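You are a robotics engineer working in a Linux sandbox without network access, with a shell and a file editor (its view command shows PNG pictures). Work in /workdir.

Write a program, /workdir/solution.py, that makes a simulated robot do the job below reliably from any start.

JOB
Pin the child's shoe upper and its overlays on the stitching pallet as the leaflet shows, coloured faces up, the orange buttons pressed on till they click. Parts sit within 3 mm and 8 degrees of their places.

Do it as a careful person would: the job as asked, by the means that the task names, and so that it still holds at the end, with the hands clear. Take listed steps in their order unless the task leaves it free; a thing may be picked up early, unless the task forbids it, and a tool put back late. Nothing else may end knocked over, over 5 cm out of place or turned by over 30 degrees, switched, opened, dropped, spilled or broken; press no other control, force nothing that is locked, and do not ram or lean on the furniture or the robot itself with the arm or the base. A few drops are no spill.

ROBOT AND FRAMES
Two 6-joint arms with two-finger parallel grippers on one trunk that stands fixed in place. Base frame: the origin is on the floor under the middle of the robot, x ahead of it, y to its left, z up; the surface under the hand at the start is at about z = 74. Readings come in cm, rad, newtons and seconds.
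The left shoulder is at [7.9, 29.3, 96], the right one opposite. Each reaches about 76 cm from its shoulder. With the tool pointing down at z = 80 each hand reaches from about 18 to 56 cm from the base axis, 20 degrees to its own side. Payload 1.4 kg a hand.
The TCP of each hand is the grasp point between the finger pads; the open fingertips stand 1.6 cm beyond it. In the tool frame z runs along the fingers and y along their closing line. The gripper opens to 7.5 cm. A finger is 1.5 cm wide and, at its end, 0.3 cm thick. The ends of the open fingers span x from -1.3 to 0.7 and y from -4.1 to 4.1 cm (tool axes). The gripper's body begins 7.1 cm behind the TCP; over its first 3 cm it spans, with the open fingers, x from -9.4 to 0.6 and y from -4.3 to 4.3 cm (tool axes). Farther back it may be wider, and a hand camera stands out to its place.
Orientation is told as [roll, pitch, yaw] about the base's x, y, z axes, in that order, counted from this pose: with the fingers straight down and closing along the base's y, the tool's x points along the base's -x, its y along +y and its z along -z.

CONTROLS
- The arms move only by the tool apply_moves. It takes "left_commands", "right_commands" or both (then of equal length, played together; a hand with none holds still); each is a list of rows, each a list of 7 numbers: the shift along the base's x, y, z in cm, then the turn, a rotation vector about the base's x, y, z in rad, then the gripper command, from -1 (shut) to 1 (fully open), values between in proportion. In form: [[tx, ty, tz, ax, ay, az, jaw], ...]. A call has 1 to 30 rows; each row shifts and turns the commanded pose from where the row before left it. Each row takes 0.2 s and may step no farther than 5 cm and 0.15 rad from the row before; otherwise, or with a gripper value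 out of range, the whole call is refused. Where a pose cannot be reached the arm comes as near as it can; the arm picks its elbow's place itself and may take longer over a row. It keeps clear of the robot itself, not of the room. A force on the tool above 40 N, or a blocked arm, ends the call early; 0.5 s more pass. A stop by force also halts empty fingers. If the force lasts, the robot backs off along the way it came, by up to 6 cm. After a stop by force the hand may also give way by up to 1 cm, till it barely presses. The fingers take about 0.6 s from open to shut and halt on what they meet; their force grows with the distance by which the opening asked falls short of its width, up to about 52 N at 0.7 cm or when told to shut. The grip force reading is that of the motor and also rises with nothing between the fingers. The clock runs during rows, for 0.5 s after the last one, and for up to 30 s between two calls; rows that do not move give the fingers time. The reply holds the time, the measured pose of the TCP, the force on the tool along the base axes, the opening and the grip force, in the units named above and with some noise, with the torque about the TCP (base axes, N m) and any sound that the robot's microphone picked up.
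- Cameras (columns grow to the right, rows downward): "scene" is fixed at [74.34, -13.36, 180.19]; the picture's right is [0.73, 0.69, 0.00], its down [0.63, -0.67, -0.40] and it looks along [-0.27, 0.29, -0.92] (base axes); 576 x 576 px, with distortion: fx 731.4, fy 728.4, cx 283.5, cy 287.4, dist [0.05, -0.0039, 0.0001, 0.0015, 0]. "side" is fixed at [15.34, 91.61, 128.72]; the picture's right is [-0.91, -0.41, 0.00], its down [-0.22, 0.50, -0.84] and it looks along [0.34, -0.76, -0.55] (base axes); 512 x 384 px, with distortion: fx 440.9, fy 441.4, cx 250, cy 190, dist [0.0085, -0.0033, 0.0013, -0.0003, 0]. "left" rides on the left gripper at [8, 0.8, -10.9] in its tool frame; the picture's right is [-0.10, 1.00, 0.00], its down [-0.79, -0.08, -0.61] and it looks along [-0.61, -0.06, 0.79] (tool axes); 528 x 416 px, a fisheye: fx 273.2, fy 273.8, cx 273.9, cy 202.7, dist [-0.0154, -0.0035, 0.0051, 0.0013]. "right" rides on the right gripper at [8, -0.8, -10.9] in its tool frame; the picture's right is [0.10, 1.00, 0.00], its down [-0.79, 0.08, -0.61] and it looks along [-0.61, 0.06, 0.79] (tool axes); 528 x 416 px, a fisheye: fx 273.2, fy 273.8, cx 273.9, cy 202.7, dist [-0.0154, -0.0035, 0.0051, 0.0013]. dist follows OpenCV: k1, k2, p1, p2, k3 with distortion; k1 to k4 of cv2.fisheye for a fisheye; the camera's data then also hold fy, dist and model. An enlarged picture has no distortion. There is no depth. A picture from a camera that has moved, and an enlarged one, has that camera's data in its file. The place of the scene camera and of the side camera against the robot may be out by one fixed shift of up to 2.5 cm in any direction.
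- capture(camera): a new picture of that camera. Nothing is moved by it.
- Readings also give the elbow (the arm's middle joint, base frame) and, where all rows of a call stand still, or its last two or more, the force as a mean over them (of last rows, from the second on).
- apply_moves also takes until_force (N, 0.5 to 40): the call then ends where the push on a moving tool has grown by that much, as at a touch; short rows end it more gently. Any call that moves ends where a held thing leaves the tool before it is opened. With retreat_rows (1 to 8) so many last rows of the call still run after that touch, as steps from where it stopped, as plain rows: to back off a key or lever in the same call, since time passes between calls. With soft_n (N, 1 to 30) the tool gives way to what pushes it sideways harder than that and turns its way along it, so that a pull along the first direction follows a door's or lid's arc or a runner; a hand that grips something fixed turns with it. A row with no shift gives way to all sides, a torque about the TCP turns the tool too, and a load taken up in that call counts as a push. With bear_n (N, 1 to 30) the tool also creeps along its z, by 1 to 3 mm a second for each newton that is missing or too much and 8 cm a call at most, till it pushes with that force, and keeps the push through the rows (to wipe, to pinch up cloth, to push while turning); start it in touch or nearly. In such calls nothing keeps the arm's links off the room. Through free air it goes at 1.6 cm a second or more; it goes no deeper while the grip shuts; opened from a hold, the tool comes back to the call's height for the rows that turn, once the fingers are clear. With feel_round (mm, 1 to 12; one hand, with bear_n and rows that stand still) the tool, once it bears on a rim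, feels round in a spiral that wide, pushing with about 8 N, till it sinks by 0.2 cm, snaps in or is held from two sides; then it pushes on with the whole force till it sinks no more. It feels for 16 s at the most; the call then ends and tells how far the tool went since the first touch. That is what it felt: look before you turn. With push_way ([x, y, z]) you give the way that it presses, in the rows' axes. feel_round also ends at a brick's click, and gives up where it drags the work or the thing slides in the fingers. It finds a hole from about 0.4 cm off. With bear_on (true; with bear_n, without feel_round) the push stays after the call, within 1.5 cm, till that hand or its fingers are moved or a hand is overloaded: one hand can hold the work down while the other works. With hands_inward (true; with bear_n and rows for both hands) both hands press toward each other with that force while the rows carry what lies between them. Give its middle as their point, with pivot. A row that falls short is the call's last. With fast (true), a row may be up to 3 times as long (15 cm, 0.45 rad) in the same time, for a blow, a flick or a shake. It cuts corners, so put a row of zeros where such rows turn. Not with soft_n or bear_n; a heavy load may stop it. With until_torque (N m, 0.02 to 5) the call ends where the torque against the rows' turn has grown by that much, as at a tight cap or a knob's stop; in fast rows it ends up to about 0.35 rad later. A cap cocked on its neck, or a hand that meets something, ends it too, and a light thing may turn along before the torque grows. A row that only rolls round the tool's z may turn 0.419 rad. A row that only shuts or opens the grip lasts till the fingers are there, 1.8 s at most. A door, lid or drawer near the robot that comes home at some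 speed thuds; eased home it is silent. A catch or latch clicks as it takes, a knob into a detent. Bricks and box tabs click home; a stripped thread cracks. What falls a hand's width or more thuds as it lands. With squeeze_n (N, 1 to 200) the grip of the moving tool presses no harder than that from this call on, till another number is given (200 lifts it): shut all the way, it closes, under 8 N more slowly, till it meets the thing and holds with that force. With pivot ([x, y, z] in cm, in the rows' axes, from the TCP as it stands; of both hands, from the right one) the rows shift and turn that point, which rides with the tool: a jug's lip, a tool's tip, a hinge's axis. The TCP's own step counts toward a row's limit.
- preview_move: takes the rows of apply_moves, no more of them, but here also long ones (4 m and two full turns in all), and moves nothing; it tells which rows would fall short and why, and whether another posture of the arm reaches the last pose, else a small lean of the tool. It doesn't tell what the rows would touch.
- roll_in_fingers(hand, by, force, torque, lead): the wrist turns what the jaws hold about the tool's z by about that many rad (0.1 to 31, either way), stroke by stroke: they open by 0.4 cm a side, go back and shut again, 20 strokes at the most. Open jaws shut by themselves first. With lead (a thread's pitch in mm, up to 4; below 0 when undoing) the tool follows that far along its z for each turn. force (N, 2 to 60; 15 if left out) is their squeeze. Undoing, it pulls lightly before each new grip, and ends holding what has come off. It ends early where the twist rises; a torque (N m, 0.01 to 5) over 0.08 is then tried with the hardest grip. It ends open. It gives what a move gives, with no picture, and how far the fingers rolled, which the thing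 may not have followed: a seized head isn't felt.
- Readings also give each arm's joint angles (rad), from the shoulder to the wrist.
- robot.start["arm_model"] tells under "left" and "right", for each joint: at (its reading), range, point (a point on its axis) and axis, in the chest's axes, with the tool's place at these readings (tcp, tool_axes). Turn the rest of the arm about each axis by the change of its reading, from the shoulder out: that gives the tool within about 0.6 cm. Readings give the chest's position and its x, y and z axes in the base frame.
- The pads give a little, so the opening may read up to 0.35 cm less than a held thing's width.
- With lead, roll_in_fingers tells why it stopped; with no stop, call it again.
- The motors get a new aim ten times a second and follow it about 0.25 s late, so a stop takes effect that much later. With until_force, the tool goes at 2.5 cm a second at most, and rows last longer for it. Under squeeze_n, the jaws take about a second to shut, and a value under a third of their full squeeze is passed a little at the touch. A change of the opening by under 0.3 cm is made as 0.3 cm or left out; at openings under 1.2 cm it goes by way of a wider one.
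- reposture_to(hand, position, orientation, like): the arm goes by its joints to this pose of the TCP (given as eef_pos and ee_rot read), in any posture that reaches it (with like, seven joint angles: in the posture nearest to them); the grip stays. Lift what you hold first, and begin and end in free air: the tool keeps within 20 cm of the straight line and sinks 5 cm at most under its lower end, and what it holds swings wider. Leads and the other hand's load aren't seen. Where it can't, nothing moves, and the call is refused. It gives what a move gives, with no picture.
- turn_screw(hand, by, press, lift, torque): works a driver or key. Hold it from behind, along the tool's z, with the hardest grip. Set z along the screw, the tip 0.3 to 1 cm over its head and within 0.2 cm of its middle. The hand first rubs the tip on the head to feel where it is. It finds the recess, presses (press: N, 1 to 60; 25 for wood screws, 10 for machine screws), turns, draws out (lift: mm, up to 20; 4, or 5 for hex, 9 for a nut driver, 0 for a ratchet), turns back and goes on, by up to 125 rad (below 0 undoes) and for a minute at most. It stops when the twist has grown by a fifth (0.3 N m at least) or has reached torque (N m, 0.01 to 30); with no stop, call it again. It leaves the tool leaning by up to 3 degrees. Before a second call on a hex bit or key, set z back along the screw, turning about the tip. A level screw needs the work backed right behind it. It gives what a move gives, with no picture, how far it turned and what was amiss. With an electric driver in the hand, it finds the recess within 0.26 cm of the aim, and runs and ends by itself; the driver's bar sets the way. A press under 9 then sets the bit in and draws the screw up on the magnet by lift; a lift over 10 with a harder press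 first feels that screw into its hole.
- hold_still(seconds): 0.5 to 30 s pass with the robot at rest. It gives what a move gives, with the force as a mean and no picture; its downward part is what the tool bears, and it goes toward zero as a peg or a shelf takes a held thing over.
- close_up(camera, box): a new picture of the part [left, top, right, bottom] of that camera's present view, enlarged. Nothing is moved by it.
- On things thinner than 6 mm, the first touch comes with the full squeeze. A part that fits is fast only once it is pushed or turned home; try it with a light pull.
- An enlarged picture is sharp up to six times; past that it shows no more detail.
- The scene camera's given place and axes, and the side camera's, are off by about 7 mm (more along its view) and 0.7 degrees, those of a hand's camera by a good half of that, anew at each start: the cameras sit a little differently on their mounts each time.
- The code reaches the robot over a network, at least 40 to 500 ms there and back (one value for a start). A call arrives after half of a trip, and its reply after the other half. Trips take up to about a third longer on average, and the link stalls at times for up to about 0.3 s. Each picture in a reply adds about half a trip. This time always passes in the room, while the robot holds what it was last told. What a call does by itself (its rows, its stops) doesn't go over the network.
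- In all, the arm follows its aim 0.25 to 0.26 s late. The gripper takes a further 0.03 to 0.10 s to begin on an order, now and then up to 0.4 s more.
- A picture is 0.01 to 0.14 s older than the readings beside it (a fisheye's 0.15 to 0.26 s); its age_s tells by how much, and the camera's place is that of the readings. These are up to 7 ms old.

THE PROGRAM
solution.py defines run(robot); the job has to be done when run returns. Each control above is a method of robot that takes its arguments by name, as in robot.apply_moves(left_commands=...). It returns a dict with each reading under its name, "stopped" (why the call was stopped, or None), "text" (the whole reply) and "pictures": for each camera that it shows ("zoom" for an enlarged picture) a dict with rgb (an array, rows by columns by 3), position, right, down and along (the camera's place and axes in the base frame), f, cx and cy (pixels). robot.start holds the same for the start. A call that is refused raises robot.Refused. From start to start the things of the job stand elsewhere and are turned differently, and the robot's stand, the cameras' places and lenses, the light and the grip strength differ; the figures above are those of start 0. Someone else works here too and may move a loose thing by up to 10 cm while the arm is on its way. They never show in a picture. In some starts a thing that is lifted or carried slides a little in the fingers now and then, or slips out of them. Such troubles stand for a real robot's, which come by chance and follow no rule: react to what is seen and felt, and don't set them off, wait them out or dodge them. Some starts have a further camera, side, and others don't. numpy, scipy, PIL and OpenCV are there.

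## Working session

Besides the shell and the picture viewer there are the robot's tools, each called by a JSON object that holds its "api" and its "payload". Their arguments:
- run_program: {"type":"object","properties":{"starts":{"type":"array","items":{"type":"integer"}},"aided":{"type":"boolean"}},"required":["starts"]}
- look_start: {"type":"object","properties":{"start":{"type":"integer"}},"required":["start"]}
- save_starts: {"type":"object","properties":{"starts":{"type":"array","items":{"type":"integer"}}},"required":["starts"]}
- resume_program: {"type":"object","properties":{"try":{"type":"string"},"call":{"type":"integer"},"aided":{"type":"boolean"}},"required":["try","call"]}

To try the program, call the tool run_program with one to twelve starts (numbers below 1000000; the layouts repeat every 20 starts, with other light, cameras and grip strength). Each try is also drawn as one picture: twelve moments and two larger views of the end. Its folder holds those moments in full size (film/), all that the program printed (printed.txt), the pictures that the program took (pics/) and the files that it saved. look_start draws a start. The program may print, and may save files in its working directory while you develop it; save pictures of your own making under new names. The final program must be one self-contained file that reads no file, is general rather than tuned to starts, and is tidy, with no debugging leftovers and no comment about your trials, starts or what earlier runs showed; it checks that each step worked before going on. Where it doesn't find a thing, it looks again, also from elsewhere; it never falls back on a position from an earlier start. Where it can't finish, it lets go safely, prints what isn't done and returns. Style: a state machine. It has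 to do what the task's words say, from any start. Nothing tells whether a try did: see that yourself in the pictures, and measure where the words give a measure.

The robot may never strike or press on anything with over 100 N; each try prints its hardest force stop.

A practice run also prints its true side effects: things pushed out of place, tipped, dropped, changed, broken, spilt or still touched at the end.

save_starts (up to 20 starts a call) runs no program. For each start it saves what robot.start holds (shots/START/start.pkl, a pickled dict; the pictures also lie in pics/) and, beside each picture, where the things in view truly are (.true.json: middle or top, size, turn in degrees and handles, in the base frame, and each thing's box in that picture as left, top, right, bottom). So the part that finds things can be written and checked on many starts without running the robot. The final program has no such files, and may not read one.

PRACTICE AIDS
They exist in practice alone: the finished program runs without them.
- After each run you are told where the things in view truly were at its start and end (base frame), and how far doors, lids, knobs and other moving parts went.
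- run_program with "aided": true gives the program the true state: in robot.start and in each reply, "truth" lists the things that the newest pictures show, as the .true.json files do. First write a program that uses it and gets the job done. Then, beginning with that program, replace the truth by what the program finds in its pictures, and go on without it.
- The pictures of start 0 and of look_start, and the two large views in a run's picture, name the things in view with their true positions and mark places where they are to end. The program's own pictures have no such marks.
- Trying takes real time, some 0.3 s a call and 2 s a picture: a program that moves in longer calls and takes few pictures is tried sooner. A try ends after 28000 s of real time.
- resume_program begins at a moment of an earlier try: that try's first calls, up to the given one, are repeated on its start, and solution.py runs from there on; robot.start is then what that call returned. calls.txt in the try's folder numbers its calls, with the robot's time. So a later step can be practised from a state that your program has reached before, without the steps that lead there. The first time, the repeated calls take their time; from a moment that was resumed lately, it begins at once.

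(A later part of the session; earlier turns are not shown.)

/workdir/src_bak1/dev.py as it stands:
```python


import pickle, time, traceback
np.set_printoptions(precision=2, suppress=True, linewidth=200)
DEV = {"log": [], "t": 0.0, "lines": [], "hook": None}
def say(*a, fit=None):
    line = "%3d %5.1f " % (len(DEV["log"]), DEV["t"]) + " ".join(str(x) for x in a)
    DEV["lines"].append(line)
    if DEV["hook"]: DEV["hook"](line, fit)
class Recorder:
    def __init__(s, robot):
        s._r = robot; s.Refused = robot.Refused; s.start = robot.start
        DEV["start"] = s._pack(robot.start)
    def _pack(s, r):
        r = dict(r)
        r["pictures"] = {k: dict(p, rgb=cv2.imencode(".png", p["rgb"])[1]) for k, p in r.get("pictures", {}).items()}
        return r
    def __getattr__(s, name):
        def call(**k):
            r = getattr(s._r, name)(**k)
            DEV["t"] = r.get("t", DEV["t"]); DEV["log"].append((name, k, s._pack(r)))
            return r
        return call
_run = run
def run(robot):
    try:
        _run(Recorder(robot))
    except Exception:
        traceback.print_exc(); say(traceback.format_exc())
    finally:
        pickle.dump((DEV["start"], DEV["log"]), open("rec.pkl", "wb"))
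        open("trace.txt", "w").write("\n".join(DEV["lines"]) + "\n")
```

```bash
cd /workdir && cat src/shapes.py src/hand.py src/plan.py
```

```text
# ---------------------------------------------------------------- the things of the job (cm)
# A thing's frame lies in its top face. The toe of the pallet, the vamp and the toe cap points along -y.

ROUND = 12


def mirrored(half):
    return np.array(half + [(-x, y) for x, y in reversed(half)])


class Kind:
    """A sort of thing: its shape, how it shows in a picture and where it can be pinched.

    A grip is the middle between the fingers, the heading of their closing line, the width there and a cost.
    """

    def __init__(self, name, outline, thick, tone, contrast, pitch, symmetry=1, holes=(), eyes=(), grips=(), edge=None):
        self.name, self.outline, self.thick, self.tone, self.contrast = name, np.array(outline), thick, tone, contrast
        self.pitch, self.symmetry, self.grips = pitch, symmetry, grips
        self.holes = at_height(np.reshape(holes, (-1, 2)), -thick)
        self.radius = np.linalg.norm(self.outline, axis=1).max()
        self.length = cv2.arcLength(np.float32(outline), True)
        grid = np.reshape(np.mgrid[-12:12:1.2, -12:12:1.2], (2, -1)).T
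        self.inside = at_height([p for p in grid if cv2.pointPolygonTest(np.float32(outline), tuple(p), False) > 0], 0)
        self.edge = edge or Edge(outline, 0.0, thick, tone, self.length / 110, contrast)
        self.marks = [self.edge] + [Rim(centres, radius, 0.0) for centres, radius in eyes]
        self.rims = [at_height(spread(outline, 0.3)[0], z) for z in (0.0, -thick)]

    def covers(self, place, other):
        """Whether a thing of this kind at one place leaves no room for the middle of another."""
        point = (inverse(place) @ other)[:2, 3]
        return cv2.pointPolygonTest(np.float32(self.outline), tuple(point), True) > -0.6

    def alike(self, place):
        """The poses in which the thing looks just as it does at this place."""
        return [place @ flat_pose(0, 0, 0, 2 * math.pi * k / self.symmetry) for k in range(self.symmetry)]

    def nearest_alike(self, place, like):
        turned = yaw_of(inverse(place) @ like)
        step = 2 * math.pi / self.symmetry
        return place @ flat_pose(0, 0, 0, turned if self.symmetry == ROUND else step * round(turned / step))


PINS = np.array([(0.0, -7.19), (-4.715, -5.58), (4.715, -5.58), (-3.02, 0.345), (3.02, 0.345), (-2.595, 6.34),
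                 (2.595, 6.34), (-5.48, 5.0), (5.48, 5.0), (-7.655, 4.69), (7.655, 4.69)])
PIN_HEIGHT, HOLE_RADIUS = 1.39, 0.26
TOE_HOLES, PANEL_HOLES = [(0.0, 0.0), (-4.715, 1.6), (4.715, 1.6)], [(0.0, -1.1), (0.0, 1.1)]
EYELETS = [(x, 0.0) for x in (-3.0, -1.5, 0.0, 1.5, 3.0)]

PALLET = Kind("pallet", mirrored([(11.78, -11.78), (11.78, 11.78)]), 1.0, green, 0.08, 0.5, symmetry=4)
VAMP = Kind(
    "vamp",
    np.vstack([(-0.76, 0.0), mirrored([
        (-1.335, 0.42), (-1.515, 1.14), (-1.405, 1.85), (-1.235, 2.5), (-0.73, 4.06), (-0.44, 5.24), (-0.33, 6.11),
        (-0.37, 6.77), (-0.61, 7.585), (-0.97, 8.235), (-1.365, 8.81), (-2.59, 9.52), (-3.22, 9.71), (-3.88, 9.76),
        (-4.635, 9.68), (-7.19, 9.13), (-9.58, 8.74), (-9.75, 8.63), (-9.81, 8.4), (-8.715, 3.67), (-7.835, -0.5),
        (-7.55, -1.64), (-7.02, -3.39), (-6.6, -4.62), (-6.03, -5.81), (-5.325, -6.855), (-4.415, -7.745),
        (-3.24, -8.385), (-1.955, -8.655), (-0.62, -8.74)])]),
    0.4, slate, 0.07, 0.4, holes=PINS,
    grips=[((4.55, 0.48), -12.5, 6.82, 0.0), ((-4.56, 0.32), 12.5, 6.76, 0.0)])
TOE_CAP = Kind(
    "toe cap",
    mirrored([(0.62, -1.55), (1.95, -1.46), (3.23, -1.19), (4.4, -0.54), (5.31, 0.36), (6.01, 1.4), (6.58, 2.62),
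              (7.08, 4.16), (7.05, 4.31), (6.92, 4.4), (6.05, 4.4), (5.94, 4.33), (5.62, 3.9), (5.15, 3.42),
              (4.62, 2.98), (4.04, 2.61), (3.55, 2.36), (2.9, 2.09), (2.05, 1.83), (1.3, 1.69), (0.4, 1.6)]),
    0.2, white, 0.08, 0.25, holes=TOE_HOLES, eyes=[(TOE_HOLES, HOLE_RADIUS)],
    grips=[((0.0, 0.03), 90.0, 3.17, 0.0)] + [
        ((side * x, y), 90 + side * angle, width, cost) for side in (-1, 1) for x, y, angle, width, cost in
        [(2.0, 0.2, 11.0, 3.2, 0.3), (3.8, 0.8, 23.0, 3.15, 1.0), (5.0, 1.7, 33.0, 2.65, 2.0),
         (5.75, 2.6, 43.0, 2.1, 3.0), (6.0, 3.2, 68.0, 1.9, 4.0)]])
EYESTAY = Kind(
    "eyestay",
    mirrored([(3.5, -0.9), (3.73, -0.86), (3.92, -0.73), (4.05, -0.53), (4.1, -0.3), (4.1, 0.3), (4.05, 0.53),
              (3.92, 0.73), (3.73, 0.86), (3.5, 0.9)]),
    0.2, red, 0.15, 0.2, symmetry=2, holes=EYELETS[::4], eyes=[(EYELETS, 0.45)],
    grips=[((0.0, 0.0), 90.0, 1.8, 0.0), ((-1.5, 0.0), 90.0, 1.8, 1.5), ((1.5, 0.0), 90.0, 1.8, 1.5)])
PANEL = Kind(
    "side panel",
    mirrored([(1.1, -2.1), (1.27, -2.06), (1.4, -1.97), (1.49, -1.82), (2.54, 1.56), (2.55, 1.78), (2.45, 1.99),
              (2.29, 2.08), (2.15, 2.1)]),
    0.2, blue, 0.15, 0.2, holes=PANEL_HOLES, eyes=[(PANEL_HOLES, HOLE_RADIUS)],
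    grips=[((0.0, 0.0), 90.0, 4.2, 0.0), ((0.0, 1.67), 0.0, 5.1, 4.0)])
BUTTON = Kind("button", ring((0, 0), 1.0, 48), 1.3, orange, 0.2, 0.2, symmetry=ROUND, holes=[(0.0, 0.0)],
              grips=[((0.0, 0.0), angle, 2.0, 0.0) for angle in range(0, 180, 15)], edge=Drum(1.0, 1.3, 0.18, orange, 0.2))

PRINTED_LINE = Line(VAMP.outline, 0.0, 0.4, 0.12)
PIN_TIPS = Tips(at_height(PINS, PIN_HEIGHT), 0.1)
PINNED_VAMP = LooseEdge(VAMP.outline, VAMP.thick, VAMP.thick, slate, 0.6, VAMP.contrast, sigma=0.8)


# ---------------------------------------------------------------- one arm with its gripper and camera

OPEN = 7.5
FINGER_CORNER = np.array([0.65, 0.0, 1.6])
FINGER_FACE = pose(np.array([[0.0, 0, 1], [1, 0, 0], [0, 1, 0]]), (0.65, 0, 0))
RUN_UP = np.array([0.012, 0.034, 0.034, -0.055, 0.012, 0.016])
SWING = np.array([0, 1, 0, -1, 0, 0])
BULK, BULK_RADII = np.array([(8.0, 0, -10.9), (0, 0, -9.0), (-9.4, 0, -9.0)]), np.array([2.9, 6.3, 6.3])
TRUNK_FRONT, TRUNK_SIDE = 15.7, 46.0


def finger_marks(gap):
    marks = []
    for line, step in (([(1.38, -2.7), (0.843, -1.38)], 0.1), ([(0.75, -1.1), (0.323, 1.4)], 0.1),
                       ([(0.2, 1.6), (0.08, 1.6)], 0.03)):
        line = np.array(line) + [gap / 2, 0]
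        marks += [Edge(side, 0, 0, dark, step, 0.08, closed=False) for side in (line, (line * [-1, 1])[::-1])]
    return marks


def finger_slices(gap):
    """Convex slices of both fingers, as corners in the tool's frame."""
    z = np.array([1.6, 0.2, -1.2, -2.7, -4.2, -5.7, -7.2])
    outer = gap / 2 + np.interp(-z, [-1.6, 1.2, 2.7, 7.2], [0.3, 0.77, 1.38, 3.5])
    far = -0.55 - 0.9 * (1.6 - z)
    cuts = np.array([[(0.65, o, h), (0.65, gap / 2, h), (f, gap / 2, h)] for h, o, f in zip(z, outer, far)])
    return [np.vstack(cuts[k:k + 2]) * [1, side, 1] for k in range(len(z) - 1) for side in (-1, 1)]


class Blocked(Exception):
    """A move was stopped or fell short."""


class Hand(Camera):
    """Moves are given as true tool poses; the readings' tilt and shift and the joints' friction are allowed for."""

    def __init__(self, robot, side):
        super().__init__(robot, side)
        self.chain = Chain(robot.start["arm_model"][side], np.array(robot.start["chest position"]))
        self.clicked = False
        self.note(robot.start)
        self.aim, self.jaw, self.lags = self.read, 1.0, [np.zeros(6)]
        self.level, self.bias = np.eye(3), np.zeros(3)
        self.mount = inverse(self.read) @ View(robot.start["pictures"][side]).place
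        self.calibrated = self.anchored = False

    def note(self, reply):
        self.read = pose(Rotation.from_euler("xyz", reply[self.name + "_ee_rot"]).as_matrix() @ TOOL_DOWN,
                         reply[self.name + "_eef_pos"])
        self.gap, self.force = reply[self.name + "_finger_gap"], reply[self.name + "_force"]
        self.clicked |= any(sound in str(reply.get("heard")) for sound in ("snap", "click"))

    @property
    def tool(self):
        return pose(self.level @ self.read[:3, :3], self.read[:3, 3] - self.bias)

    @property
    def camera(self):
        return self.tool @ self.mount

    def as_read(self, T):
        T = T.copy()
        T[..., :3, :3] = self.level.T @ T[..., :3, :3]
        T[..., :3, 3] += self.bias
        return T

    def joints(self, T):
        return self.chain.solve(T)[0]

    def room(self, T):
        return self.chain.margin(self.as_read(T))

    def clearance(self, tools):
        """For each low tool pose, how far the hand and its camera stay from the trunk."""
        x, y, _ = np.moveaxis(carry_all(self.as_read(tools), BULK), -1, 0)
        return (np.maximum(x - TRUNK_FRONT, np.abs(y) - TRUNK_SIDE) - BULK_RADII).min(axis=-1)

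    # ---- moving

    def play(self, poses, **options):
        """Takes the commanded pose through `poses`, a row each; tells whether all were within reach."""
        rows = [[*map(float, b[:3, 3] - a[:3, 3]), *map(float, turn_vector(b[:3, :3] @ a[:3, :3].T)), self.jaw]
                for a, b in zip([self.aim] + poses, poses)]
        for first in range(0, len(rows), 30):
            reply = self.robot.apply_moves(**{self.name + "_commands": rows[first:first + 30]}, **options)
            self.note(reply)
            if reply["stopped"] or "out of reach" in reply["text"]:
                say("SHORT", [l for l in reply["text"].split("\n") if "out of reach" in l])
                self.aim = self.read
                if reply["stopped"] or np.linalg.norm((poses[-1] - self.read)[:3, 3]) > 2.0:
                    raise Blocked(reply["stopped"] or "the pose is out of reach")
                return False
        self.aim = poses[-1]
        return True

    def settle(self):
        """Waits till the arm has stopped swaying."""
        for _ in range(5):
            before = self.read
            self.note(self.robot.hold_still(seconds=0.5))
            if np.linalg.norm((self.read - before)[:3, 3]) < 0.03:
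                return

    def between(self, a, b, pace):
        """Poses from a to b that swing with the joints, at a steadily changing height."""
        qa, qb = self.joints(a), self.joints(b)
        length = np.linalg.norm(b[:3, 3] - a[:3, 3])
        for count in itertools.count(max(1, math.ceil(length / pace))):
            poses = [self.chain.tool(qa + (qb - qa) * k / count) for k in range(1, count)] + [b]
            for k, T in enumerate(poses[:-1], 1):
                T[2, 3] = a[2, 3] + (b[2, 3] - a[2, 3]) * k / count
            steps = [inverse(p) @ q for p, q in zip([a] + poses, poses)]
            if all(np.linalg.norm(s[:3, 3]) < 4.8 and np.linalg.norm(turn_vector(s[:3, :3])) < 0.14 for s in steps):
                return poses

    def through(self, stops, pace):
        return [T for a, b in zip([self.aim] + stops, stops) for T in self.between(a, b, pace)]

    def go(self, goal, via=(), pace=3.5):
        """A move through free air. It ends with the same short run-up every time, so that each joint
        stops on the same side of its friction and of its play, and notes how far the joints then trail."""
        again = np.linalg.norm((goal - self.tool)[:3, 3]) < 2.0
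        end = self.joints(self.as_read(goal)) + np.mean(self.lags, axis=0)
        run_up = [self.chain.tool(end - self.chain.signs * RUN_UP * part) for part in (1, 1, 0.65, 0.35, 0.15, 0.04, 0)]
        reached = self.play(self.through([self.as_read(T) for T in via] + run_up[:1], pace) + run_up[1:])
        self.settle()
        if reached:
            self.lags = (self.lags[-3:] if again else []) + [end - self.joints(self.read)]

    def steer(self, goal, points, within):
        """Repeats a move till the readings put these points of the tool's frame where the goal has them."""
        for again in range(5):
            self.go(goal)
            off = carry(self.tool, points) - carry(goal, points)
            say("  steer", off.mean(axis=0), "%.2f" % np.linalg.norm(off[:, :2], axis=1).max())
            if np.linalg.norm(off[:, :2], axis=1).max() < within * (1 + 0.2 * again) and np.abs(off[:, 2]).max() < 0.25:
                return

    def swing(self, height, pace):
        """Shifts the commanded pose up or down with the elbow at rest, so that its friction plays no part."""
        q, way = self.joints(self.aim), self.chain.signs * SWING
        rate = (self.chain.tool(q + 0.01 * way) - self.chain.tool(q))[2, 3] / 0.01
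        self.play(self.through([self.chain.tool(q + way * height / rate)], pace))
        self.settle()

    def sink(self, depth, pushes=1):
        """Goes on down from where `go` ended, into touch if need be."""
        goal = self.read[2, 3] - depth
        for _ in range(pushes):
            if self.read[2, 3] > goal + 0.1:
                self.swing(goal - self.read[2, 3], 0.25)

    def rise(self, height):
        goal = self.read[2, 3] + height
        for _ in range(3):
            if self.read[2, 3] < goal - 0.3:
                self.swing(goal + 0.5 - min(self.read[2, 3], self.aim[2, 3]), 0.8)

    def travel(self, goal, height, pace=3.5):
        """Up to `height`, across, and down to the goal."""
        here = self.tool
        far = apart(goal, here) > 2 or np.linalg.norm(turn_vector(goal[:3, :3] @ here[:3, :3].T)) > 0.3
        self.go(goal, [self.eased(raised(T, height - T[2, 3]), most=0.3) for T in (here, goal) if far and T[2, 3] < height - 0.5], pace)

    def eased(self, T, point=None, most=0.08):
        """The pose, leant outwards about a point by no more than `most` radians if the arm falls short of it."""
        point = T[:3, 3] if point is None else point
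        axis = unit(np.cross(point - self.chain.base, UP))
        options = [turned_about(T, point, axis * angle) for angle in np.arange(0, most + 0.001, 0.005)]
        room = self.room(np.array(options))
        return options[np.argmax(np.minimum(room, 0.35))]

    def open_to(self, gap, squeeze=None):
        self.jaw = float(np.clip(2 * gap / OPEN - 1, -1, 1))
        self.play([self.aim], **({"squeeze_n": squeeze} if squeeze else {}))

    # ---- looking

    def view(self, reply):
        view = super().view(reply)
        view.bare = view.copy()
        for corners in finger_slices(self.gap):
            view.hide_solid(carry(inverse(self.mount), corners), 0.06 if self.calibrated else 0.5)
        return view

    def calibrate(self, wide):
        """Finds how the camera sits on the hand from the outline of the open fingers."""
        marks, guess = finger_marks(self.gap), inverse(self.mount) @ FINGER_FACE
        slack = [1.0, 1.0, 1.0, 0.002, 0.002, 0.002]
        fit = max((Fit([wide.bare], marks, guess @ pose(p=shift), slack, 0.7)
                   for shift in itertools.product((-0.8, 0, 0.8), (-0.8, 0.8), (-0.8, 0.8))), key=Fit.share)
        close = self.zoom(wide, carry(fit.pose, np.vstack([m.points for m in marks])))
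        fit.refine([wide.bare, close.bare], marks, 0.1)
        if fit.share() > 0.8:
            self.mount, self.calibrated = FINGER_FACE @ inverse(fit.pose), True

    def anchor(self, seen, place):
        """Corrects the readings by a level thing at a known place, which the camera sees at the pose `seen`."""
        self.level = turn(np.cross((self.camera @ seen)[:3, 2], UP)) @ self.level
        off = (self.camera @ seen - place)[:3, 3]
        self.bias = self.bias + off * (1 if np.linalg.norm(off[:2]) < (2.5 if self.anchored else 5.0) else UP)
        self.anchored = True


# ---------------------------------------------------------------- choosing an arm, a grip and a way to the seat

def seat_between(first, second, z, turned=0.0):
    along = PINS[second] - PINS[first]
    return flat_pose(*(PINS[first] + along / 2), z, math.atan2(along[1], along[0]) + turned)


LAYER = VAMP.thick + PANEL.thick
STAGES = [(VAMP, [flat_pose(0, 0, VAMP.thick, 0)]),
          (TOE_CAP, [flat_pose(*PINS[0], LAYER, 0)]),
          (EYESTAY, [seat_between(3, 5, LAYER), seat_between(4, 6, LAYER)]),
          (PANEL, [seat_between(7, 9, LAYER, -math.pi / 2), seat_between(8, 10, LAYER, -math.pi / 2)]),
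          (BUTTON, [flat_pose(*PINS[k], LAYER + BUTTON.thick, 0) for k in (0, 9, 10)])]
LEANS = {0: 0.0, 10: 0.1, 20: 0.4, 28: 1.0, 36: 2.5, 41: 6.0}
HOVER, REGRIP, NEVER = 6.0, 5.0, 1000.0


def outward(hand, place):
    return unit((place[:3, 3] - hand.chain.base) * [1, 1, 0])


def tilt_allowed(hand, kind, place):
    """How far a thing may be tipped towards the arm and still go onto its pins."""
    return min(0.05 if kind is BUTTON else 0.26, 0.7 / np.ptp(carry(place, kind.rims[0]) @ outward(hand, place)))


def tipped(hand, kind, place, share):
    return turned_about(place, place[:3, 3], np.cross(outward(hand, place), UP) * share * tilt_allowed(hand, kind, place))


class Hold:
    """One way for one hand to pinch a kind of thing; `tool` is the tool's pose in the thing's frame."""

    def __init__(self, hand, kind, grip, flip, lean):
        middle, heading, self.width, cost = grip
        self.hand, self.lean, self.cost = hand, lean, cost + LEANS[lean]
        self.dip, self.overhang = {VAMP: (0.6, 0.8), BUTTON: (0.9, -0.1)}.get(kind, (0.45, 0.58))
        yaw = math.radians(heading - 90 + 180 * flip)
        R = tool_turn(yaw, math.radians(lean))
        ahead = np.interp(lean, [0, 10, 20, 30, 40], [0.75, 0.7, 0.65, 0.55, 0.4] if kind is BUTTON else [0.7, 0.65, 0.45, 0.25, 0.1])
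        grip = flat_pose(*middle, -self.dip, yaw)
        self.tool = pose(R, carry(grip, (-ahead, 0, 0)) - R @ FINGER_CORNER)
        self.fingers = carry(grip, [(x - ahead, side * (self.width / 2 + 0.8), 0) for x in (0, 0.7, 1.4) for side in (-1, 1)])

    def strain(self, places):
        """For each place of the thing, a cost that grows as the arm nears its limits."""
        tools = places @ self.tool
        room = np.minimum(self.hand.room(tools), self.hand.room(raised(tools, HOVER)) + 0.3)
        return np.where((room > 0.4) & (self.hand.clearance(tools) > 1.0), 4 / np.maximum(room, 0.4), NEVER)

    def crowding(self, places, pallet):
        """For each place, a cost for fingers that come down on a pin or on the pallet's edge."""
        local = inverse(pallet) @ places
        fingers = carry_all(local, self.fingers)[..., :2]
        half = PALLET.outline.max()
        pin = np.linalg.norm(fingers[:, :, None] - PINS, axis=-1).min(axis=(1, 2)) < 0.9
        edge = (np.abs(local[:, :2, 3]).max(axis=1) > half) & (np.abs(fingers).max(axis=2).min(axis=1) < half + 0.4)
        return 8.0 * (pin | edge)


def holds_of(hands, kind):
    return [Hold(hand, kind, grip, flip, lean) for hand in hands for grip in kind.grips for flip in (0, 1) for lean in LEANS]


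Move = collections.namedtuple("Move", "cost place hold goal seat")


def cheapest_move(kind, holds, places, seats, pallet, spots=(), awkward=0.0):
    """The next move of one of the things at `places`: onto a seat or, where a new grip is needed, to one of the spots.

    `awkward` has a further cost for each hold at each spot.
    """
    def costs(poses, share=0.0):
        leant = {hand: np.array([tipped(hand, kind, T, share) for T in poses]) for hand in {hold.hand for hold in holds}}
        return np.array([hold.strain(leant[hold.hand]) + hold.crowding(leant[hold.hand], pallet) for hold in holds])

    own = np.array([hold.cost for hold in holds])
    take = own[:, None] + costs(places)
    rest = np.array([hold.strain(spots) for hold in holds]) + awkward if len(spots) else np.full((len(holds), 1), NEVER)
    moves = {}
    for j, seat in enumerate(seats):
        goals = kind.alike(pallet @ seat)
        pin = own[:, None] + 1.5 * np.minimum(costs(goals), 5.0 + costs(goals, 0.8))
        onward = pin.min(axis=1)
        for _ in range(2):
            put = rest + REGRIP + ((own + onward)[:, None] + rest).min(axis=0)
            onward = np.minimum(onward, put.min(axis=1))
        for i, place in enumerate(places):
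            h = np.argmin(take[:, i] + onward)
            goal, to = (goals[np.argmin(pin[h])], seat) if pin[h].min() <= put[h].min() else (spots[np.argmin(put[h])], None)
            moves[i, j] = Move(min(take[h, i] + onward[h], NEVER), place, holds[h], goal, to)
    pairings = ([moves[pair] for pair in enumerate(order)] for order in itertools.permutations(range(len(seats)), len(places)))
    return min(min(pairings, key=lambda pairing: sum(move.cost for move in pairing)), key=lambda move: move.cost)
```

```bash
cd /workdir && sed -n 1,420p src/job.py
```

```text
# ---------------------------------------------------------------- the job

TABLE = 74.0
BENCH, BENCH_SPAN = (47.0, 10.0), (28.0, 50.0)
TOP = {PALLET: 1.0, VAMP: 2.1, TOE_CAP: 1.8, EYESTAY: 1.8, PANEL: 1.8, BUTTON: 1.3}
LYING = [0.7, 0.7, 0.7, 0.035, 0.035, 0.1]
ASKEW = [0.7, 0.7, 0.7, 0.25, 0.25, 0.25]
FROM_AFAR = [0.5, 0.5, 0.3, 0.01, 0.01, 0.1]
NUDGES = [(0.0, 0.0), (0.0, 0.0), (0.13, 0.0), (-0.07, 0.11), (-0.07, -0.11)]
ROUNDS, HARDEST_PRESS = 28, 31.0


class Job:
    """A state machine: each state is a method that does one step, checks it and returns the next state."""

    def __init__(self, robot):
        self.robot = robot
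        self.scene = Camera(robot, "scene")
        self.hands = [Hand(robot, side) for side in ("left", "right")]
        self.parked = set()
        self.todo = [(kind, seat) for kind, seats in STAGES for seat in seats]
        self.pinned = []
        self.pallet = self.hand = self.held = None

    def run(self, state):
        while state:
            say(state.__name__)
            try:
                state = state()
            except (Blocked, self.robot.Refused) as reason:
                print(f"{state.__name__} was stopped: {reason}")
                say("STOPPED", reason)
                state = self.after_stop(state)

    def after_stop(self, state):
        if state in (self.finish, self.let_go):
            return None if state == self.finish else self.survey
        if not self.holding or state == self.set_down:
            return self.failed(self.let_go)
        if self.kind is BUTTON and self.hand.clicked and state != self.release:
            return self.release
        return self.set_down if state in (self.put_back, self.lay) else self.put_back

    def failed(self, state):
        """Makes the present hold less attractive for the next plan."""
        if self.hold:
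            self.hold.cost += 1.0
        return state

    def tired(self):
        """Counts a round of work on the present part; tells whether there have been too many."""
        self.rounds += 1
        return self.rounds > ROUNDS

    @property
    def holding(self):
        return self.held is not None and self.hand.gap > 1.0

    @property
    def kind(self):
        return self.todo[0][0]

    @property
    def seats(self):
        return [seat for kind, seat in self.todo if kind is self.kind]

    def park(self, hand):
        if hand not in self.parked:
            heading = math.copysign(1.45, hand.chain.base[1])
            spot = hand.chain.base + 27 * np.array([math.cos(heading), math.sin(heading), 0])
            hand.travel(pose(tool_turn(0.6 * heading, 0), (*spot[:2], TABLE + 23)), TABLE + 14, 4.5)
            self.parked.add(hand)

    def use(self, hand):
        for other in self.hands:
            if other is not hand:
                self.park(other)
        self.parked.discard(hand)
        self.hand = hand

    # ---- finding things

    def spot(self, eye, wide, kind, middle, span, wanted, shunned=()):
        """The places of things of a kind that a picture shows and an enlarged picture confirms."""
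        tops = {TOP[kind]} if eye is self.scene or kind is PALLET else {kind.thick, max(TOP[kind], kind.thick + 1.4)}
        slack = FROM_AFAR if eye is self.scene else LYING
        fits = [Fit([wide], kind.marks, inverse(eye.camera) @ T, slack, 0.7) for top in tops
                for T in search(wide, eye.camera, kind, (*middle, TABLE + top), span, wanted + len(shunned) + 2)]
        places, tried = [], list(shunned)
        for fit in sorted(fits, key=Fit.share, reverse=True):
            if len(places) < wanted and fit.share() > 0.3 and not any(kind.covers(T, eye.camera @ fit.pose) for T in tried):
                rough = fit.share()
                eye.sharpen(wide, fit, kind)
                tried.append(eye.camera @ fit.pose)
                say(" spot", kind.name, tried[-1][:3, 3], "%.0f" % np.degrees(yaw_of(tried[-1])), "%.2f %.2f" % (rough, fit.share()), fit=fit)
                if fit.share() > 0.6:
                    places.append(tried[-1])
        return places

    def taken(self):
        return [self.pallet @ seat for kind, seat in self.pinned if kind is self.kind]

    def survey_pallet(self, wide):
        """Finds the pallet in the scene picture and lays the frame of the work by it."""
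        slack = [1.0, 1.0, 2.0, 0.02, 0.02, 0.05]
        fit = max((Fit([wide], PALLET.marks, inverse(wide.place) @ T, slack, 1.0)
                   for T in search(wide, wide.place, PALLET, (*BENCH, TABLE + 1), BENCH_SPAN, 3)), key=Fit.share, default=None)
        if not fit:
            return False
        close = self.scene.sharpen(wide, fit, PALLET)[1]
        seen = fit.pose
        say(" scene pallet", (wide.place @ seen)[:3, 3], "%.2f" % fit.share(), fit=fit)
        if fit.share() < 0.5:
            return False
        if self.pallet is None:
            lines = [Fit([close], [PRINTED_LINE], T, [0.2, 0.2, 0.2, 0.005, 0.005, 0.01], 0.3) for T in PALLET.alike(seen)]
            say(" lines", [round(f.share(), 2) for f in lines])
            seen = max(lines, key=Fit.share).guess
        else:
            seen = PALLET.nearest_alike(seen, inverse(wide.place) @ self.pallet)
        self.pallet = flat_pose(*(wide.place @ seen)[:2, 3], TABLE + 1, yaw_of(wide.place @ seen))
        self.scene.camera = self.pallet @ inverse(seen)
        return True

    def see_pallet(self, views):
        """Measures the pallet with the working hand's camera; tells whether it was seen."""
        hand = self.hand
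        guess = inverse(hand.camera) @ self.pallet
        fit = Fit(views, PALLET.marks, guess, LYING, 0.8)
        if fit.share() < 0.7:
            others = search(views[0], hand.camera, PALLET, self.pallet[:3, 3], 14, 4)
            fit = max([fit] + [Fit(views, PALLET.marks, inverse(hand.camera) @ T, LYING, 1.0) for T in others], key=Fit.share)
        marks = [PALLET.edge, PIN_TIPS, PINNED_VAMP if self.pinned else PRINTED_LINE]
        fit = Fit(views, marks, PALLET.nearest_alike(fit.pose, guess), [0.3] * 3 + [0.02] * 3, 0.3)
        say(" pallet", (hand.camera @ fit.pose)[:3, 3], [fit.agreeing([m]) for m in marks], "doubt %.3f" % fit.doubt((0, 0, 1)), fit=fit)
        if fit.share([PALLET.edge]) < 0.55 or fit.doubt((0, 0, 1)) > 0.1:
            return False
        hand.anchor(fit.pose, self.pallet)
        self.pallet = hand.camera @ fit.pose
        return True

    def track(self, guess):
        """The present part near a guess, in the camera's frame, or None; and the pictures."""
        hand, kind = self.hand, self.kind
        wide, guess = hand.look(), inverse(hand.camera) @ guess
        fit = Fit([wide], kind.marks, guess, LYING, 0.5)
        views = hand.sharpen(wide, fit, kind)
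        if fit.share() < 0.8:
            likely = [fit, Fit(views, kind.marks, guess, LYING, 0.15)]
            starts = [guess @ pose(turn(r), p) for r in [(0, 0, 0), (0.2, 0, 0), (-0.2, 0, 0), (0, 0.2, 0), (0, -0.2, 0)]
                      for p in [(0, 0, 0), (0.8, 0, 0), (-0.8, 0, 0), (0, 0.8, 0), (0, -0.8, 0)]]
            rivals = sorted((Fit([wide], kind.marks, T, ASKEW, 0.8) for T in starts), key=Fit.share)[-5:]
            for rival in rivals:
                rival.refine(views, kind.marks, 0.25)
            say("  rivals", np.array([f.share() for f in likely + rivals]))
            fit = max(likely + rivals, key=lambda f: f.share() + 0.08 * (f in likely))
        say(" part", (hand.camera @ fit.pose)[:3, 3], "tilt", np.degrees((hand.camera @ fit.pose)[:2, 2]).round(1), "moved", hand.camera[:3, :3] @ (fit.pose - guess)[:3, 3], [fit.agreeing([m]) for m in kind.marks], "doubt %.3f" % fit.doubt((0, 0, 0)), fit=fit)
        if fit.share() < 0.5:
            return None, views
        seen = kind.nearest_alike(fit.pose, guess)
        for view in views:
            for rim in kind.rims:
                view.hide(carry(seen, rim), 0.08)
        return seen, views

    def see_held(self):
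        """Measures how the part sits in the fingers; gives the pictures, or None if it is not seen there."""
        hand = self.hand
        seen, views = self.track(hand.tool @ self.held) if self.holding else (None, None)
        if seen is None:
            return None
        self.held = hand.mount @ seen
        return views

    def overhang(self):
        """How far the finger tips reach below the held part."""
        corners = FINGER_CORNER + np.outer([-0.5, 0.5], [0, self.hand.gap, 0])
        return -self.kind.thick - carry(inverse(self.held), corners)[:, 2].min()

    def offsets(self, place):
        """How far each hole is beside its pin, and how high above the pin's tip."""
        holes = carry(inverse(self.pallet) @ place, self.kind.holes)
        miss = (holes - carry(self.target, self.kind.holes))[:, :2]
        say(" miss", miss[np.argmax(np.linalg.norm(miss, axis=1))], "mean", miss.mean(axis=0), "z", holes[:, 2].min().round(2), holes[:, 2].max().round(2))
        return miss, holes[:, 2] - PIN_HEIGHT

    def lies_on_seat(self):
        """Looks whether the present part lies flat on a seat, and ticks that seat off."""
        seen, views = self.track(self.place)
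        if seen is None or not self.see_pallet(views):
            return False
        self.place = self.hand.camera @ seen
        local = inverse(self.pallet) @ self.place
        for seat in self.seats:
            off = carry(local, self.kind.holes) - carry(self.kind.nearest_alike(seat, local), self.kind.holes)
            say(" seat", off.mean(axis=0), "%.2f %.2f" % (np.linalg.norm(off[:, :2], axis=1).max(), off[:, 2].max()))
            if np.linalg.norm(off[:, :2], axis=1).max() < 0.3 and off[:, 2].max() < 0.45:
                self.tick_off(seat)
                return True
        return False

    def tick_off(self, seat):
        say("PINNED", self.kind.name)
        self.pinned.append((self.kind, seat))
        self.todo = [step for step in self.todo if step[1] is not seat]

    def over_pins(self, height, nudge=(0.0, 0.0)):
        """The tool pose that has the held part's holes this far above the pins' tips."""
        kind, hand = self.kind, self.hand
        seat = self.pallet @ shifted(self.target, (*nudge, PIN_HEIGHT + kind.thick + height - self.target[2, 3]))
        if kind is BUTTON:
            seat = kind.nearest_alike(seat, seat @ self.hold.tool @ self.held)
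        return hand.eased(seat @ inverse(self.held), carry(seat, kind.holes.mean(axis=0)), tilt_allowed(hand, kind, seat))

    # ---- states: looking and planning

    def begin_part(self):
        if not self.todo:
            return self.finish
        self.holds, self.hold = holds_of(self.hands, self.kind), None
        self.rounds, self.missed, self.slips = 0, [], 0
        return self.survey

    def survey(self):
        if self.tired():
            return self.finish
        for hand in self.hands:
            self.park(hand)
        wide = self.scene.look()
        if not self.survey_pallet(wide):
            return self.survey
        border = carry(self.pallet, at_height(spread(1.13 * PALLET.outline, 1.0)[0], 0))
        self.table = BareTable(wide, self.scene.camera, TABLE, border)
        self.places = self.spot(self.scene, wide, self.kind, BENCH, BENCH_SPAN, len(self.seats), self.taken() + self.missed)
        if not all(hand.anchored for hand in self.hands):
            return self.study
        return self.plan if self.places else self.scan

    def look_from(self, hand, heading, radius, height):
        self.use(hand)
        hand.jaw = 1.0
        spot = hand.chain.base + radius * np.array([math.cos(heading), math.sin(heading), 0])
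        hand.travel(pose(tool_turn(heading, 0.1), (*spot[:2], TABLE + height)), TABLE + 14, 4.5)
        if not hand.calibrated:
            hand.calibrate(hand.look())
            say(" mount", hand.calibrated, hand.mount[:3, 3])
        return hand.look()

    def study(self):
        """Each hand measures its camera's mount on its fingers, and its readings on the pallet."""
        for hand in reversed(self.hands):
            if not hand.anchored:
                x, y = (self.pallet[:3, 3] - hand.chain.base)[:2]
                wide = self.look_from(hand, math.atan2(y, x), min(math.hypot(x, y), 48) - 1 - self.rounds % 8, 13)
                if not (hand.calibrated and self.see_pallet([wide])):
                    return self.survey
                say(" bias", hand.bias, np.degrees(turn_vector(hand.level)))
        return self.plan if self.places else self.scan

    def scan(self):
        """Looks for the next part with the hands' cameras."""
        self.missed = []
        for hand in self.hands:
            for heading, radius in itertools.product((0.5, 0.0, -0.5), (26, 44)):
                wide = self.look_from(hand, heading * np.sign(hand.chain.base[1]), radius, 15)
                self.places = self.spot(hand, wide, self.kind, carry(hand.tool, (0, 0, 15))[:2], 15, len(self.seats), self.taken())
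                if self.places:
                    return self.plan
        self.rounds += ROUNDS // 3
        return self.survey

    def resting_spots(self):
        """Where the present part can be put down for a new grip, and what each hold costs there."""
        kind = self.kind
        if kind is VAMP:
            place = self.places[0]
            return np.array([turned_about(place, place[:3, 3], (0, 0, angle)) for angle in np.arange(0.3, 6.1, 0.15)]), 0.0
        spots = self.table.spots(kind, TABLE + kind.thick, self.pallet[:2, 3] * [1, 0.5] - [8, 0], 24)
        clear = np.array([self.table.room(carry_all(spots, hold.fingers)) > 0.4 for hold in self.holds])
        return spots, np.where(clear, 0.6 / np.clip(self.table.room(carry_all(spots, kind.rims[0])), 0.25, 2.0), NEVER)

    def plan(self):
        if self.tired():
            return self.finish
        task = self.kind, self.holds, self.places, self.seats, self.pallet
        move = cheapest_move(*task)
        if move.cost > REGRIP + 4:
            move = cheapest_move(*task, *self.resting_spots())
        say(" move", self.kind.name, move.hold.hand.name, "lean", move.hold.lean, "width", move.hold.width, "cost %.1f" % move.cost, move.place[:2, 3], "->", move.goal[:2, 3], move.seat is not None)
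        if move.cost >= NEVER:
            print(f"The {self.kind.name} or its place is out of reach.")
            return self.finish
        _, self.place, self.hold, self.goal, self.seat = move
        self.target = inverse(self.pallet) @ self.goal
        return self.reach

    # ---- states: taking a part

    def reach(self):
        hand, kind = self.hold.hand, self.kind
        self.use(hand)
        hand.jaw = 1.0
        hand.travel(hand.eased(raised(self.place @ self.hold.tool, HOVER)), TABLE + 11, 4.5)
        found = self.spot(hand, hand.look(), kind, self.place[:2, 3], 3.0, 1, self.taken())
        if not found:
            self.missed.append(self.place)
            return self.failed(self.survey)
        planned, self.place = self.place, kind.nearest_alike(found[0], self.place)
        if kind is not BUTTON and PALLET.covers(self.pallet, self.place) and self.lies_on_seat():
            return self.begin_part
        before, now = self.hold.crowding(np.array([planned, self.place]), self.pallet)
        if now > before or hand.room(hand.eased(self.place @ self.hold.tool)) < 0.1:
            self.places = [self.place]
            return self.plan
        return self.straddle

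    def straddle(self):
        """Brings the open fingers down on both sides of the part; deeper, if it has got away from them before."""
        hand, hold = self.hand, self.hold
        hand.jaw = min(1.0, 2 * (hold.width + 1.5) / OPEN - 1)
        for step in range(5):
            hand.go(raised(hand.eased(self.place @ hold.tool), hold.dip + 0.7))
            lying = self.kind is BUTTON or tilt_of(self.place) < 0.07
            seen, _ = self.track(levelled(self.place) if lying else self.place)
            if seen is None:
                break
            self.place = hand.camera @ seen
            off = carry(hand.tool, FINGER_CORNER) - carry(self.place @ hold.tool, FINGER_CORNER)
            askew = np.linalg.norm(np.cross(hand.tool[:3, 1], (self.place @ hold.tool)[:3, 1]))
            say("  off", off, "%.3f" % askew)
            if np.linalg.norm(off[:2]) < 0.25 + 0.05 * step and askew < 0.05 + 0.02 * step:
                hand.sink(off[2] + min(0.2 * self.slips, 0.5), pushes=3)
                say(" at grip", carry(hand.tool, FINGER_CORNER) - carry(self.place @ hold.tool, FINGER_CORNER), hand.force)
                return self.pinch
        return self.failed(self.let_go)

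    def pinch(self):
        hand = self.hand
        self.held, hand.clicked = inverse(hand.tool) @ self.place, False
        hand.open_to(0, squeeze=20)
        say(" gap", hand.gap, "width", self.hold.width)
        if abs(hand.gap - self.hold.width) < 0.6:
            hand.rise(2.0)
            if self.holding:
                return self.check_grip
        self.slips += 1
        return self.failed(self.let_go)

    def check_grip(self):
        self.see_held()
        self.attempt = 0
        say(" overhang %.2f" % self.overhang())
        if self.seat is None:
            return self.lay
        if self.overhang() > self.hold.overhang:
            self.slips = 0
            return self.put_back
        return self.bring

    def put_back(self):
        """Gives up this grip: the part goes back where it came from or, if it lay badly, onto the table."""
        self.hand.rise(2.0)
        self.goal = self.place
        if self.kind is not VAMP and (tilt_of(self.place) > 0.07 or PALLET.covers(self.pallet, self.place)):
            spots, awkward = self.resting_spots()
            costs = self.hold.strain(spots) + awkward[self.holds.index(self.hold)]
            if np.min(costs, initial=NEVER) < NEVER:
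                self.goal = spots[np.argmin(costs)]
        return self.failed(self.lay)

    def lay(self):
        """Carries the part to where it is to be put down and taken anew."""
        hand = self.hand
        hand.travel(hand.eased(raised(self.goal @ inverse(self.held), 3.0)), hand.tool[2, 3] + 1.0, 2.5)
        views = self.see_held()
        if views:
            self.see_pallet(views)
        if self.holding:
            hand.go(hand.eased(raised(self.goal @ inverse(self.held), 1.0)))
        return self.set_down

    def set_down(self):
        if self.holding:
            self.hand.sink((self.hand.tool @ self.held - self.goal)[2, 3] - max(self.overhang(), 0.0))
        say(" laid", (self.hand.tool @ self.held - self.goal)[:3, 3], self.hand.force)
        return self.let_go

    def let_go(self):
        """Opens the fingers where they are and lifts them clear."""
        if self.held is not None:
            self.held = None
            self.hand.open_to(max(self.hand.gap + 1.0, self.hold.width + 0.8))
        if self.hand:
            self.hand.rise(3.0)
        return self.survey

    # ---- states: pinning it

    def bring(self):
        goal = self.over_pins(2.0)
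        self.hand.travel(goal, max(goal[2, 3] + 0.8, self.hand.tool[2, 3]), 2.5)
        return self.align

    def align(self):
        """Steers the holes over the pins by the hand's camera."""
        hand, nudge, blind = self.hand, NUDGES[self.attempt], 0
        for step in range(10):
            views = self.see_held()
            if not self.holding:
                return self.let_go
            if not (views and self.see_pallet(views)):
                blind += 1
                if blind > 3:
                    break
                hand.go(self.over_pins(1.0 + blind, (0.5 * blind, -0.5 * blind)))
                continue
            miss, heights = self.offsets(hand.tool @ self.held)
            if np.linalg.norm(miss - nudge, axis=1).max() < 0.075 + 0.01 * step and heights.min() < 0.55:
```

```bash
cd /workdir && sed -n 421,900p src/job.py; cat src/dev.py; ls tools runs
```

```text
                return self.lower
            close = heights.min() < 1.4
            goal = self.over_pins(0.25 + np.ptp(heights) / 2 if close else 0.8, nudge)
            if hand.room(goal) < 0.0 or self.overhang() > self.hold.overhang + 0.15:
                break
            if close and apart(goal, hand.tool) < 2.0:
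                hand.steer(goal, carry(self.held, self.kind.holes), 0.055)
            else:
                hand.travel(goal, goal[2, 3] + 2.0, 2.5)
        return self.put_back

    def lower(self):
        hand = self.hand
        hand.sink(self.offsets(hand.tool @ self.held)[1].mean() + 0.55)
        say(" force", hand.force)
        if self.kind is BUTTON and hand.clicked:
            return self.release
        views = self.see_held()
        if not self.holding:
            return self.release
        if views:
            self.see_pallet(views)
        miss, heights = self.offsets(hand.tool @ self.held)
        if heights.max() < -0.17 and np.linalg.norm(miss, axis=1).max() < (0.45 if heights.max() < -0.35 else 0.25):
            return self.press if self.kind is BUTTON else self.release
        return self.lift_off

    def lift_off(self):
        self.hand.rise(1.3)
        self.attempt += 1
        return self.align if self.attempt < len(NUDGES) else self.put_back

    def press(self):
        """Pushes the button on, a little harder each time, till it is heard to click."""
        hand = self.hand
        hand.open_to(0, squeeze=200)
        pushed = 0.0
        while not hand.clicked and pushed < 7.0 and np.linalg.norm(hand.force) < HARDEST_PRESS and self.holding:
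            hand.swing(-0.7, 0.35)
            pushed += 0.7
            say(" pressed", pushed, hand.tool[:3, 3], hand.force, hand.clicked)
        hand.swing(pushed, 0.7)
        say(" eased", hand.tool[:3, 3], hand.force)
        return self.release if hand.clicked or not self.holding else self.check_press

    def check_press(self):
        """A button that has not clicked is home only if it is seen to have got there."""
        views = self.see_held()
        if views and self.see_pallet(views):
            miss, heights = self.offsets(self.hand.tool @ self.held)
            self.hand.clicked = np.linalg.norm(miss) < 0.3 and heights[0] < LAYER - PIN_HEIGHT + 0.1
        return self.release if self.hand.clicked else self.lift_off

    def release(self):
        """Lets the part slide down its pins and checks that it lies on its seat."""
        hand = self.hand
        self.held, self.place = None, self.pallet @ self.target
        hand.open_to(self.hold.width + 0.8)
        hand.rise(3.0)
        if self.kind is BUTTON and hand.clicked:
            self.tick_off(self.seat)
        elif self.kind is BUTTON or not self.lies_on_seat():
            return self.failed(self.survey)
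        return self.begin_part

    def finish(self):
        for kind, _ in self.todo:
            print(f"Not done: the {kind.name} is not pinned.")
        for hand in self.hands:
            self.park(hand)


def run(robot):
    job = Job(robot)
    job.run(job.begin_part)


import pickle, time, traceback, io, zlib, base64
np.set_printoptions(precision=2, suppress=True, linewidth=200)
DEV = {"log": [], "t": 0.0, "lines": [], "hook": None, "states": [], "job": None, "base": 0, "resume": None, "until": None}
KINDS = [PALLET, VAMP, TOE_CAP, EYESTAY, PANEL, BUTTON]
class _P(pickle.Pickler):
    def persistent_id(s, o):
        if isinstance(o, Kind): return KINDS.index(o)
        if isinstance(o, Recorder): return "robot"
    def reducer_override(s, o):
        if type(o) in (Job, Hand, Camera, Chain, Hold, BareTable): return (_make, (type(o).__name__,), o.__dict__)
        if o is _make: return (eval, ("__import__('builtins')._dev_make",))
        return NotImplemented
def _make(name): return object.__new__(globals()[name])
import builtins; builtins._dev_make = _make
def dump_job(job):
    j = copy.copy(job)
    f = io.BytesIO(); _P(f).dump(j); return zlib.compress(f.getvalue())
def load_job(b, robot):
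    u = pickle.Unpickler(io.BytesIO(zlib.decompress(b))); u.persistent_load = lambda k: robot if k == "robot" else KINDS[k]
    j = u.load()
    for h in j.hands:
        if h.name + "_ee_rot" in robot.start: h.note(robot.start)
    return j
class Done(BaseException): pass
def say(*a, fit=None):
    line = "%3d %5.1f " % (DEV["base"] + len(DEV["log"]), DEV["t"]) + " ".join(str(x) for x in a)
    DEV["lines"].append(line)
    if len(a) == 1 and DEV["job"] and hasattr(Job, str(a[0])):
        try: DEV["states"].append((DEV["base"] + len(DEV["log"]), a[0], dump_job(DEV["job"])))
        except Exception as e: DEV["lines"].append("nodump %r" % e)
    if DEV["hook"]: DEV["hook"](line, fit)
    if DEV["until"] and DEV["until"](line): raise Done()
class Recorder:
    def __init__(s, robot):
        s._r = robot; s.Refused = robot.Refused; s.start = robot.start
        DEV["start"] = s._pack(robot.start)
    def _pack(s, r):
        r = dict(r)
        r["pictures"] = {k: dict(p, rgb=cv2.imencode(".jpg", p["rgb"][..., ::-1], [cv2.IMWRITE_JPEG_QUALITY, 97, cv2.IMWRITE_JPEG_SAMPLING_FACTOR, cv2.IMWRITE_JPEG_SAMPLING_FACTOR_444])[1]) for k, p in r.get("pictures", {}).items()}
        return r
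    def __getattr__(s, name):
        def call(**k):
            r = getattr(s._r, name)(**k)
            DEV["t"] = r.get("t", DEV["t"]); DEV["log"].append((name, k, s._pack(r)))
            return r
        return call
def run(robot):
    try:
        rec = Recorder(robot)
        if DEV["resume"]:
            DEV["base"], state, blob = DEV["resume"]
            job = DEV["job"] = load_job(base64.b64decode(blob), rec)
            job.run(getattr(job, state))
        else:
            job = DEV["job"] = Job(rec)
            job.run(job.begin_part)
    except Done:
        pass
    except Exception:
        traceback.print_exc(); say(traceback.format_exc(), "")
    finally:
        pickle.dump((DEV["start"], DEV["log"]), open("rec.pkl", "wb"))
        pickle.dump(DEV["states"], open("states.pkl", "wb"))
        open("trace.txt", "w").write("\n".join(DEV["lines"]) + "\n")
runs:
002_start0
003_start0
004_start2
004_start9
005_start4
006_start14
006_start26
006_start3
006_start45
006_start50
006_start8
007_start4
007_start9
008_start9
009_start0
009_start1
009_start12
009_start4
009_start6
009_start9
010_start0
011_start100
011_start101
011_start102
011_start103
011_start111
011_start112
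011_start115
011_start116

tools:
bare1.py
btn1.py
build.sh
colstat.py
drift.py
ev.py
fake.py
fing1.py
fing2.py
fing3.py
geo1.py
geo2.py
geo3.py
geo4.py
geo5.py
grip.py
hc1.py
lib.py
mont.py
mot1.py
mot2.py
pics.py
plan1.py
plan2.py
plan3.py
replay.py
sum.py
surv1.py
top1.py
tr.sh
vgrasp.py
```

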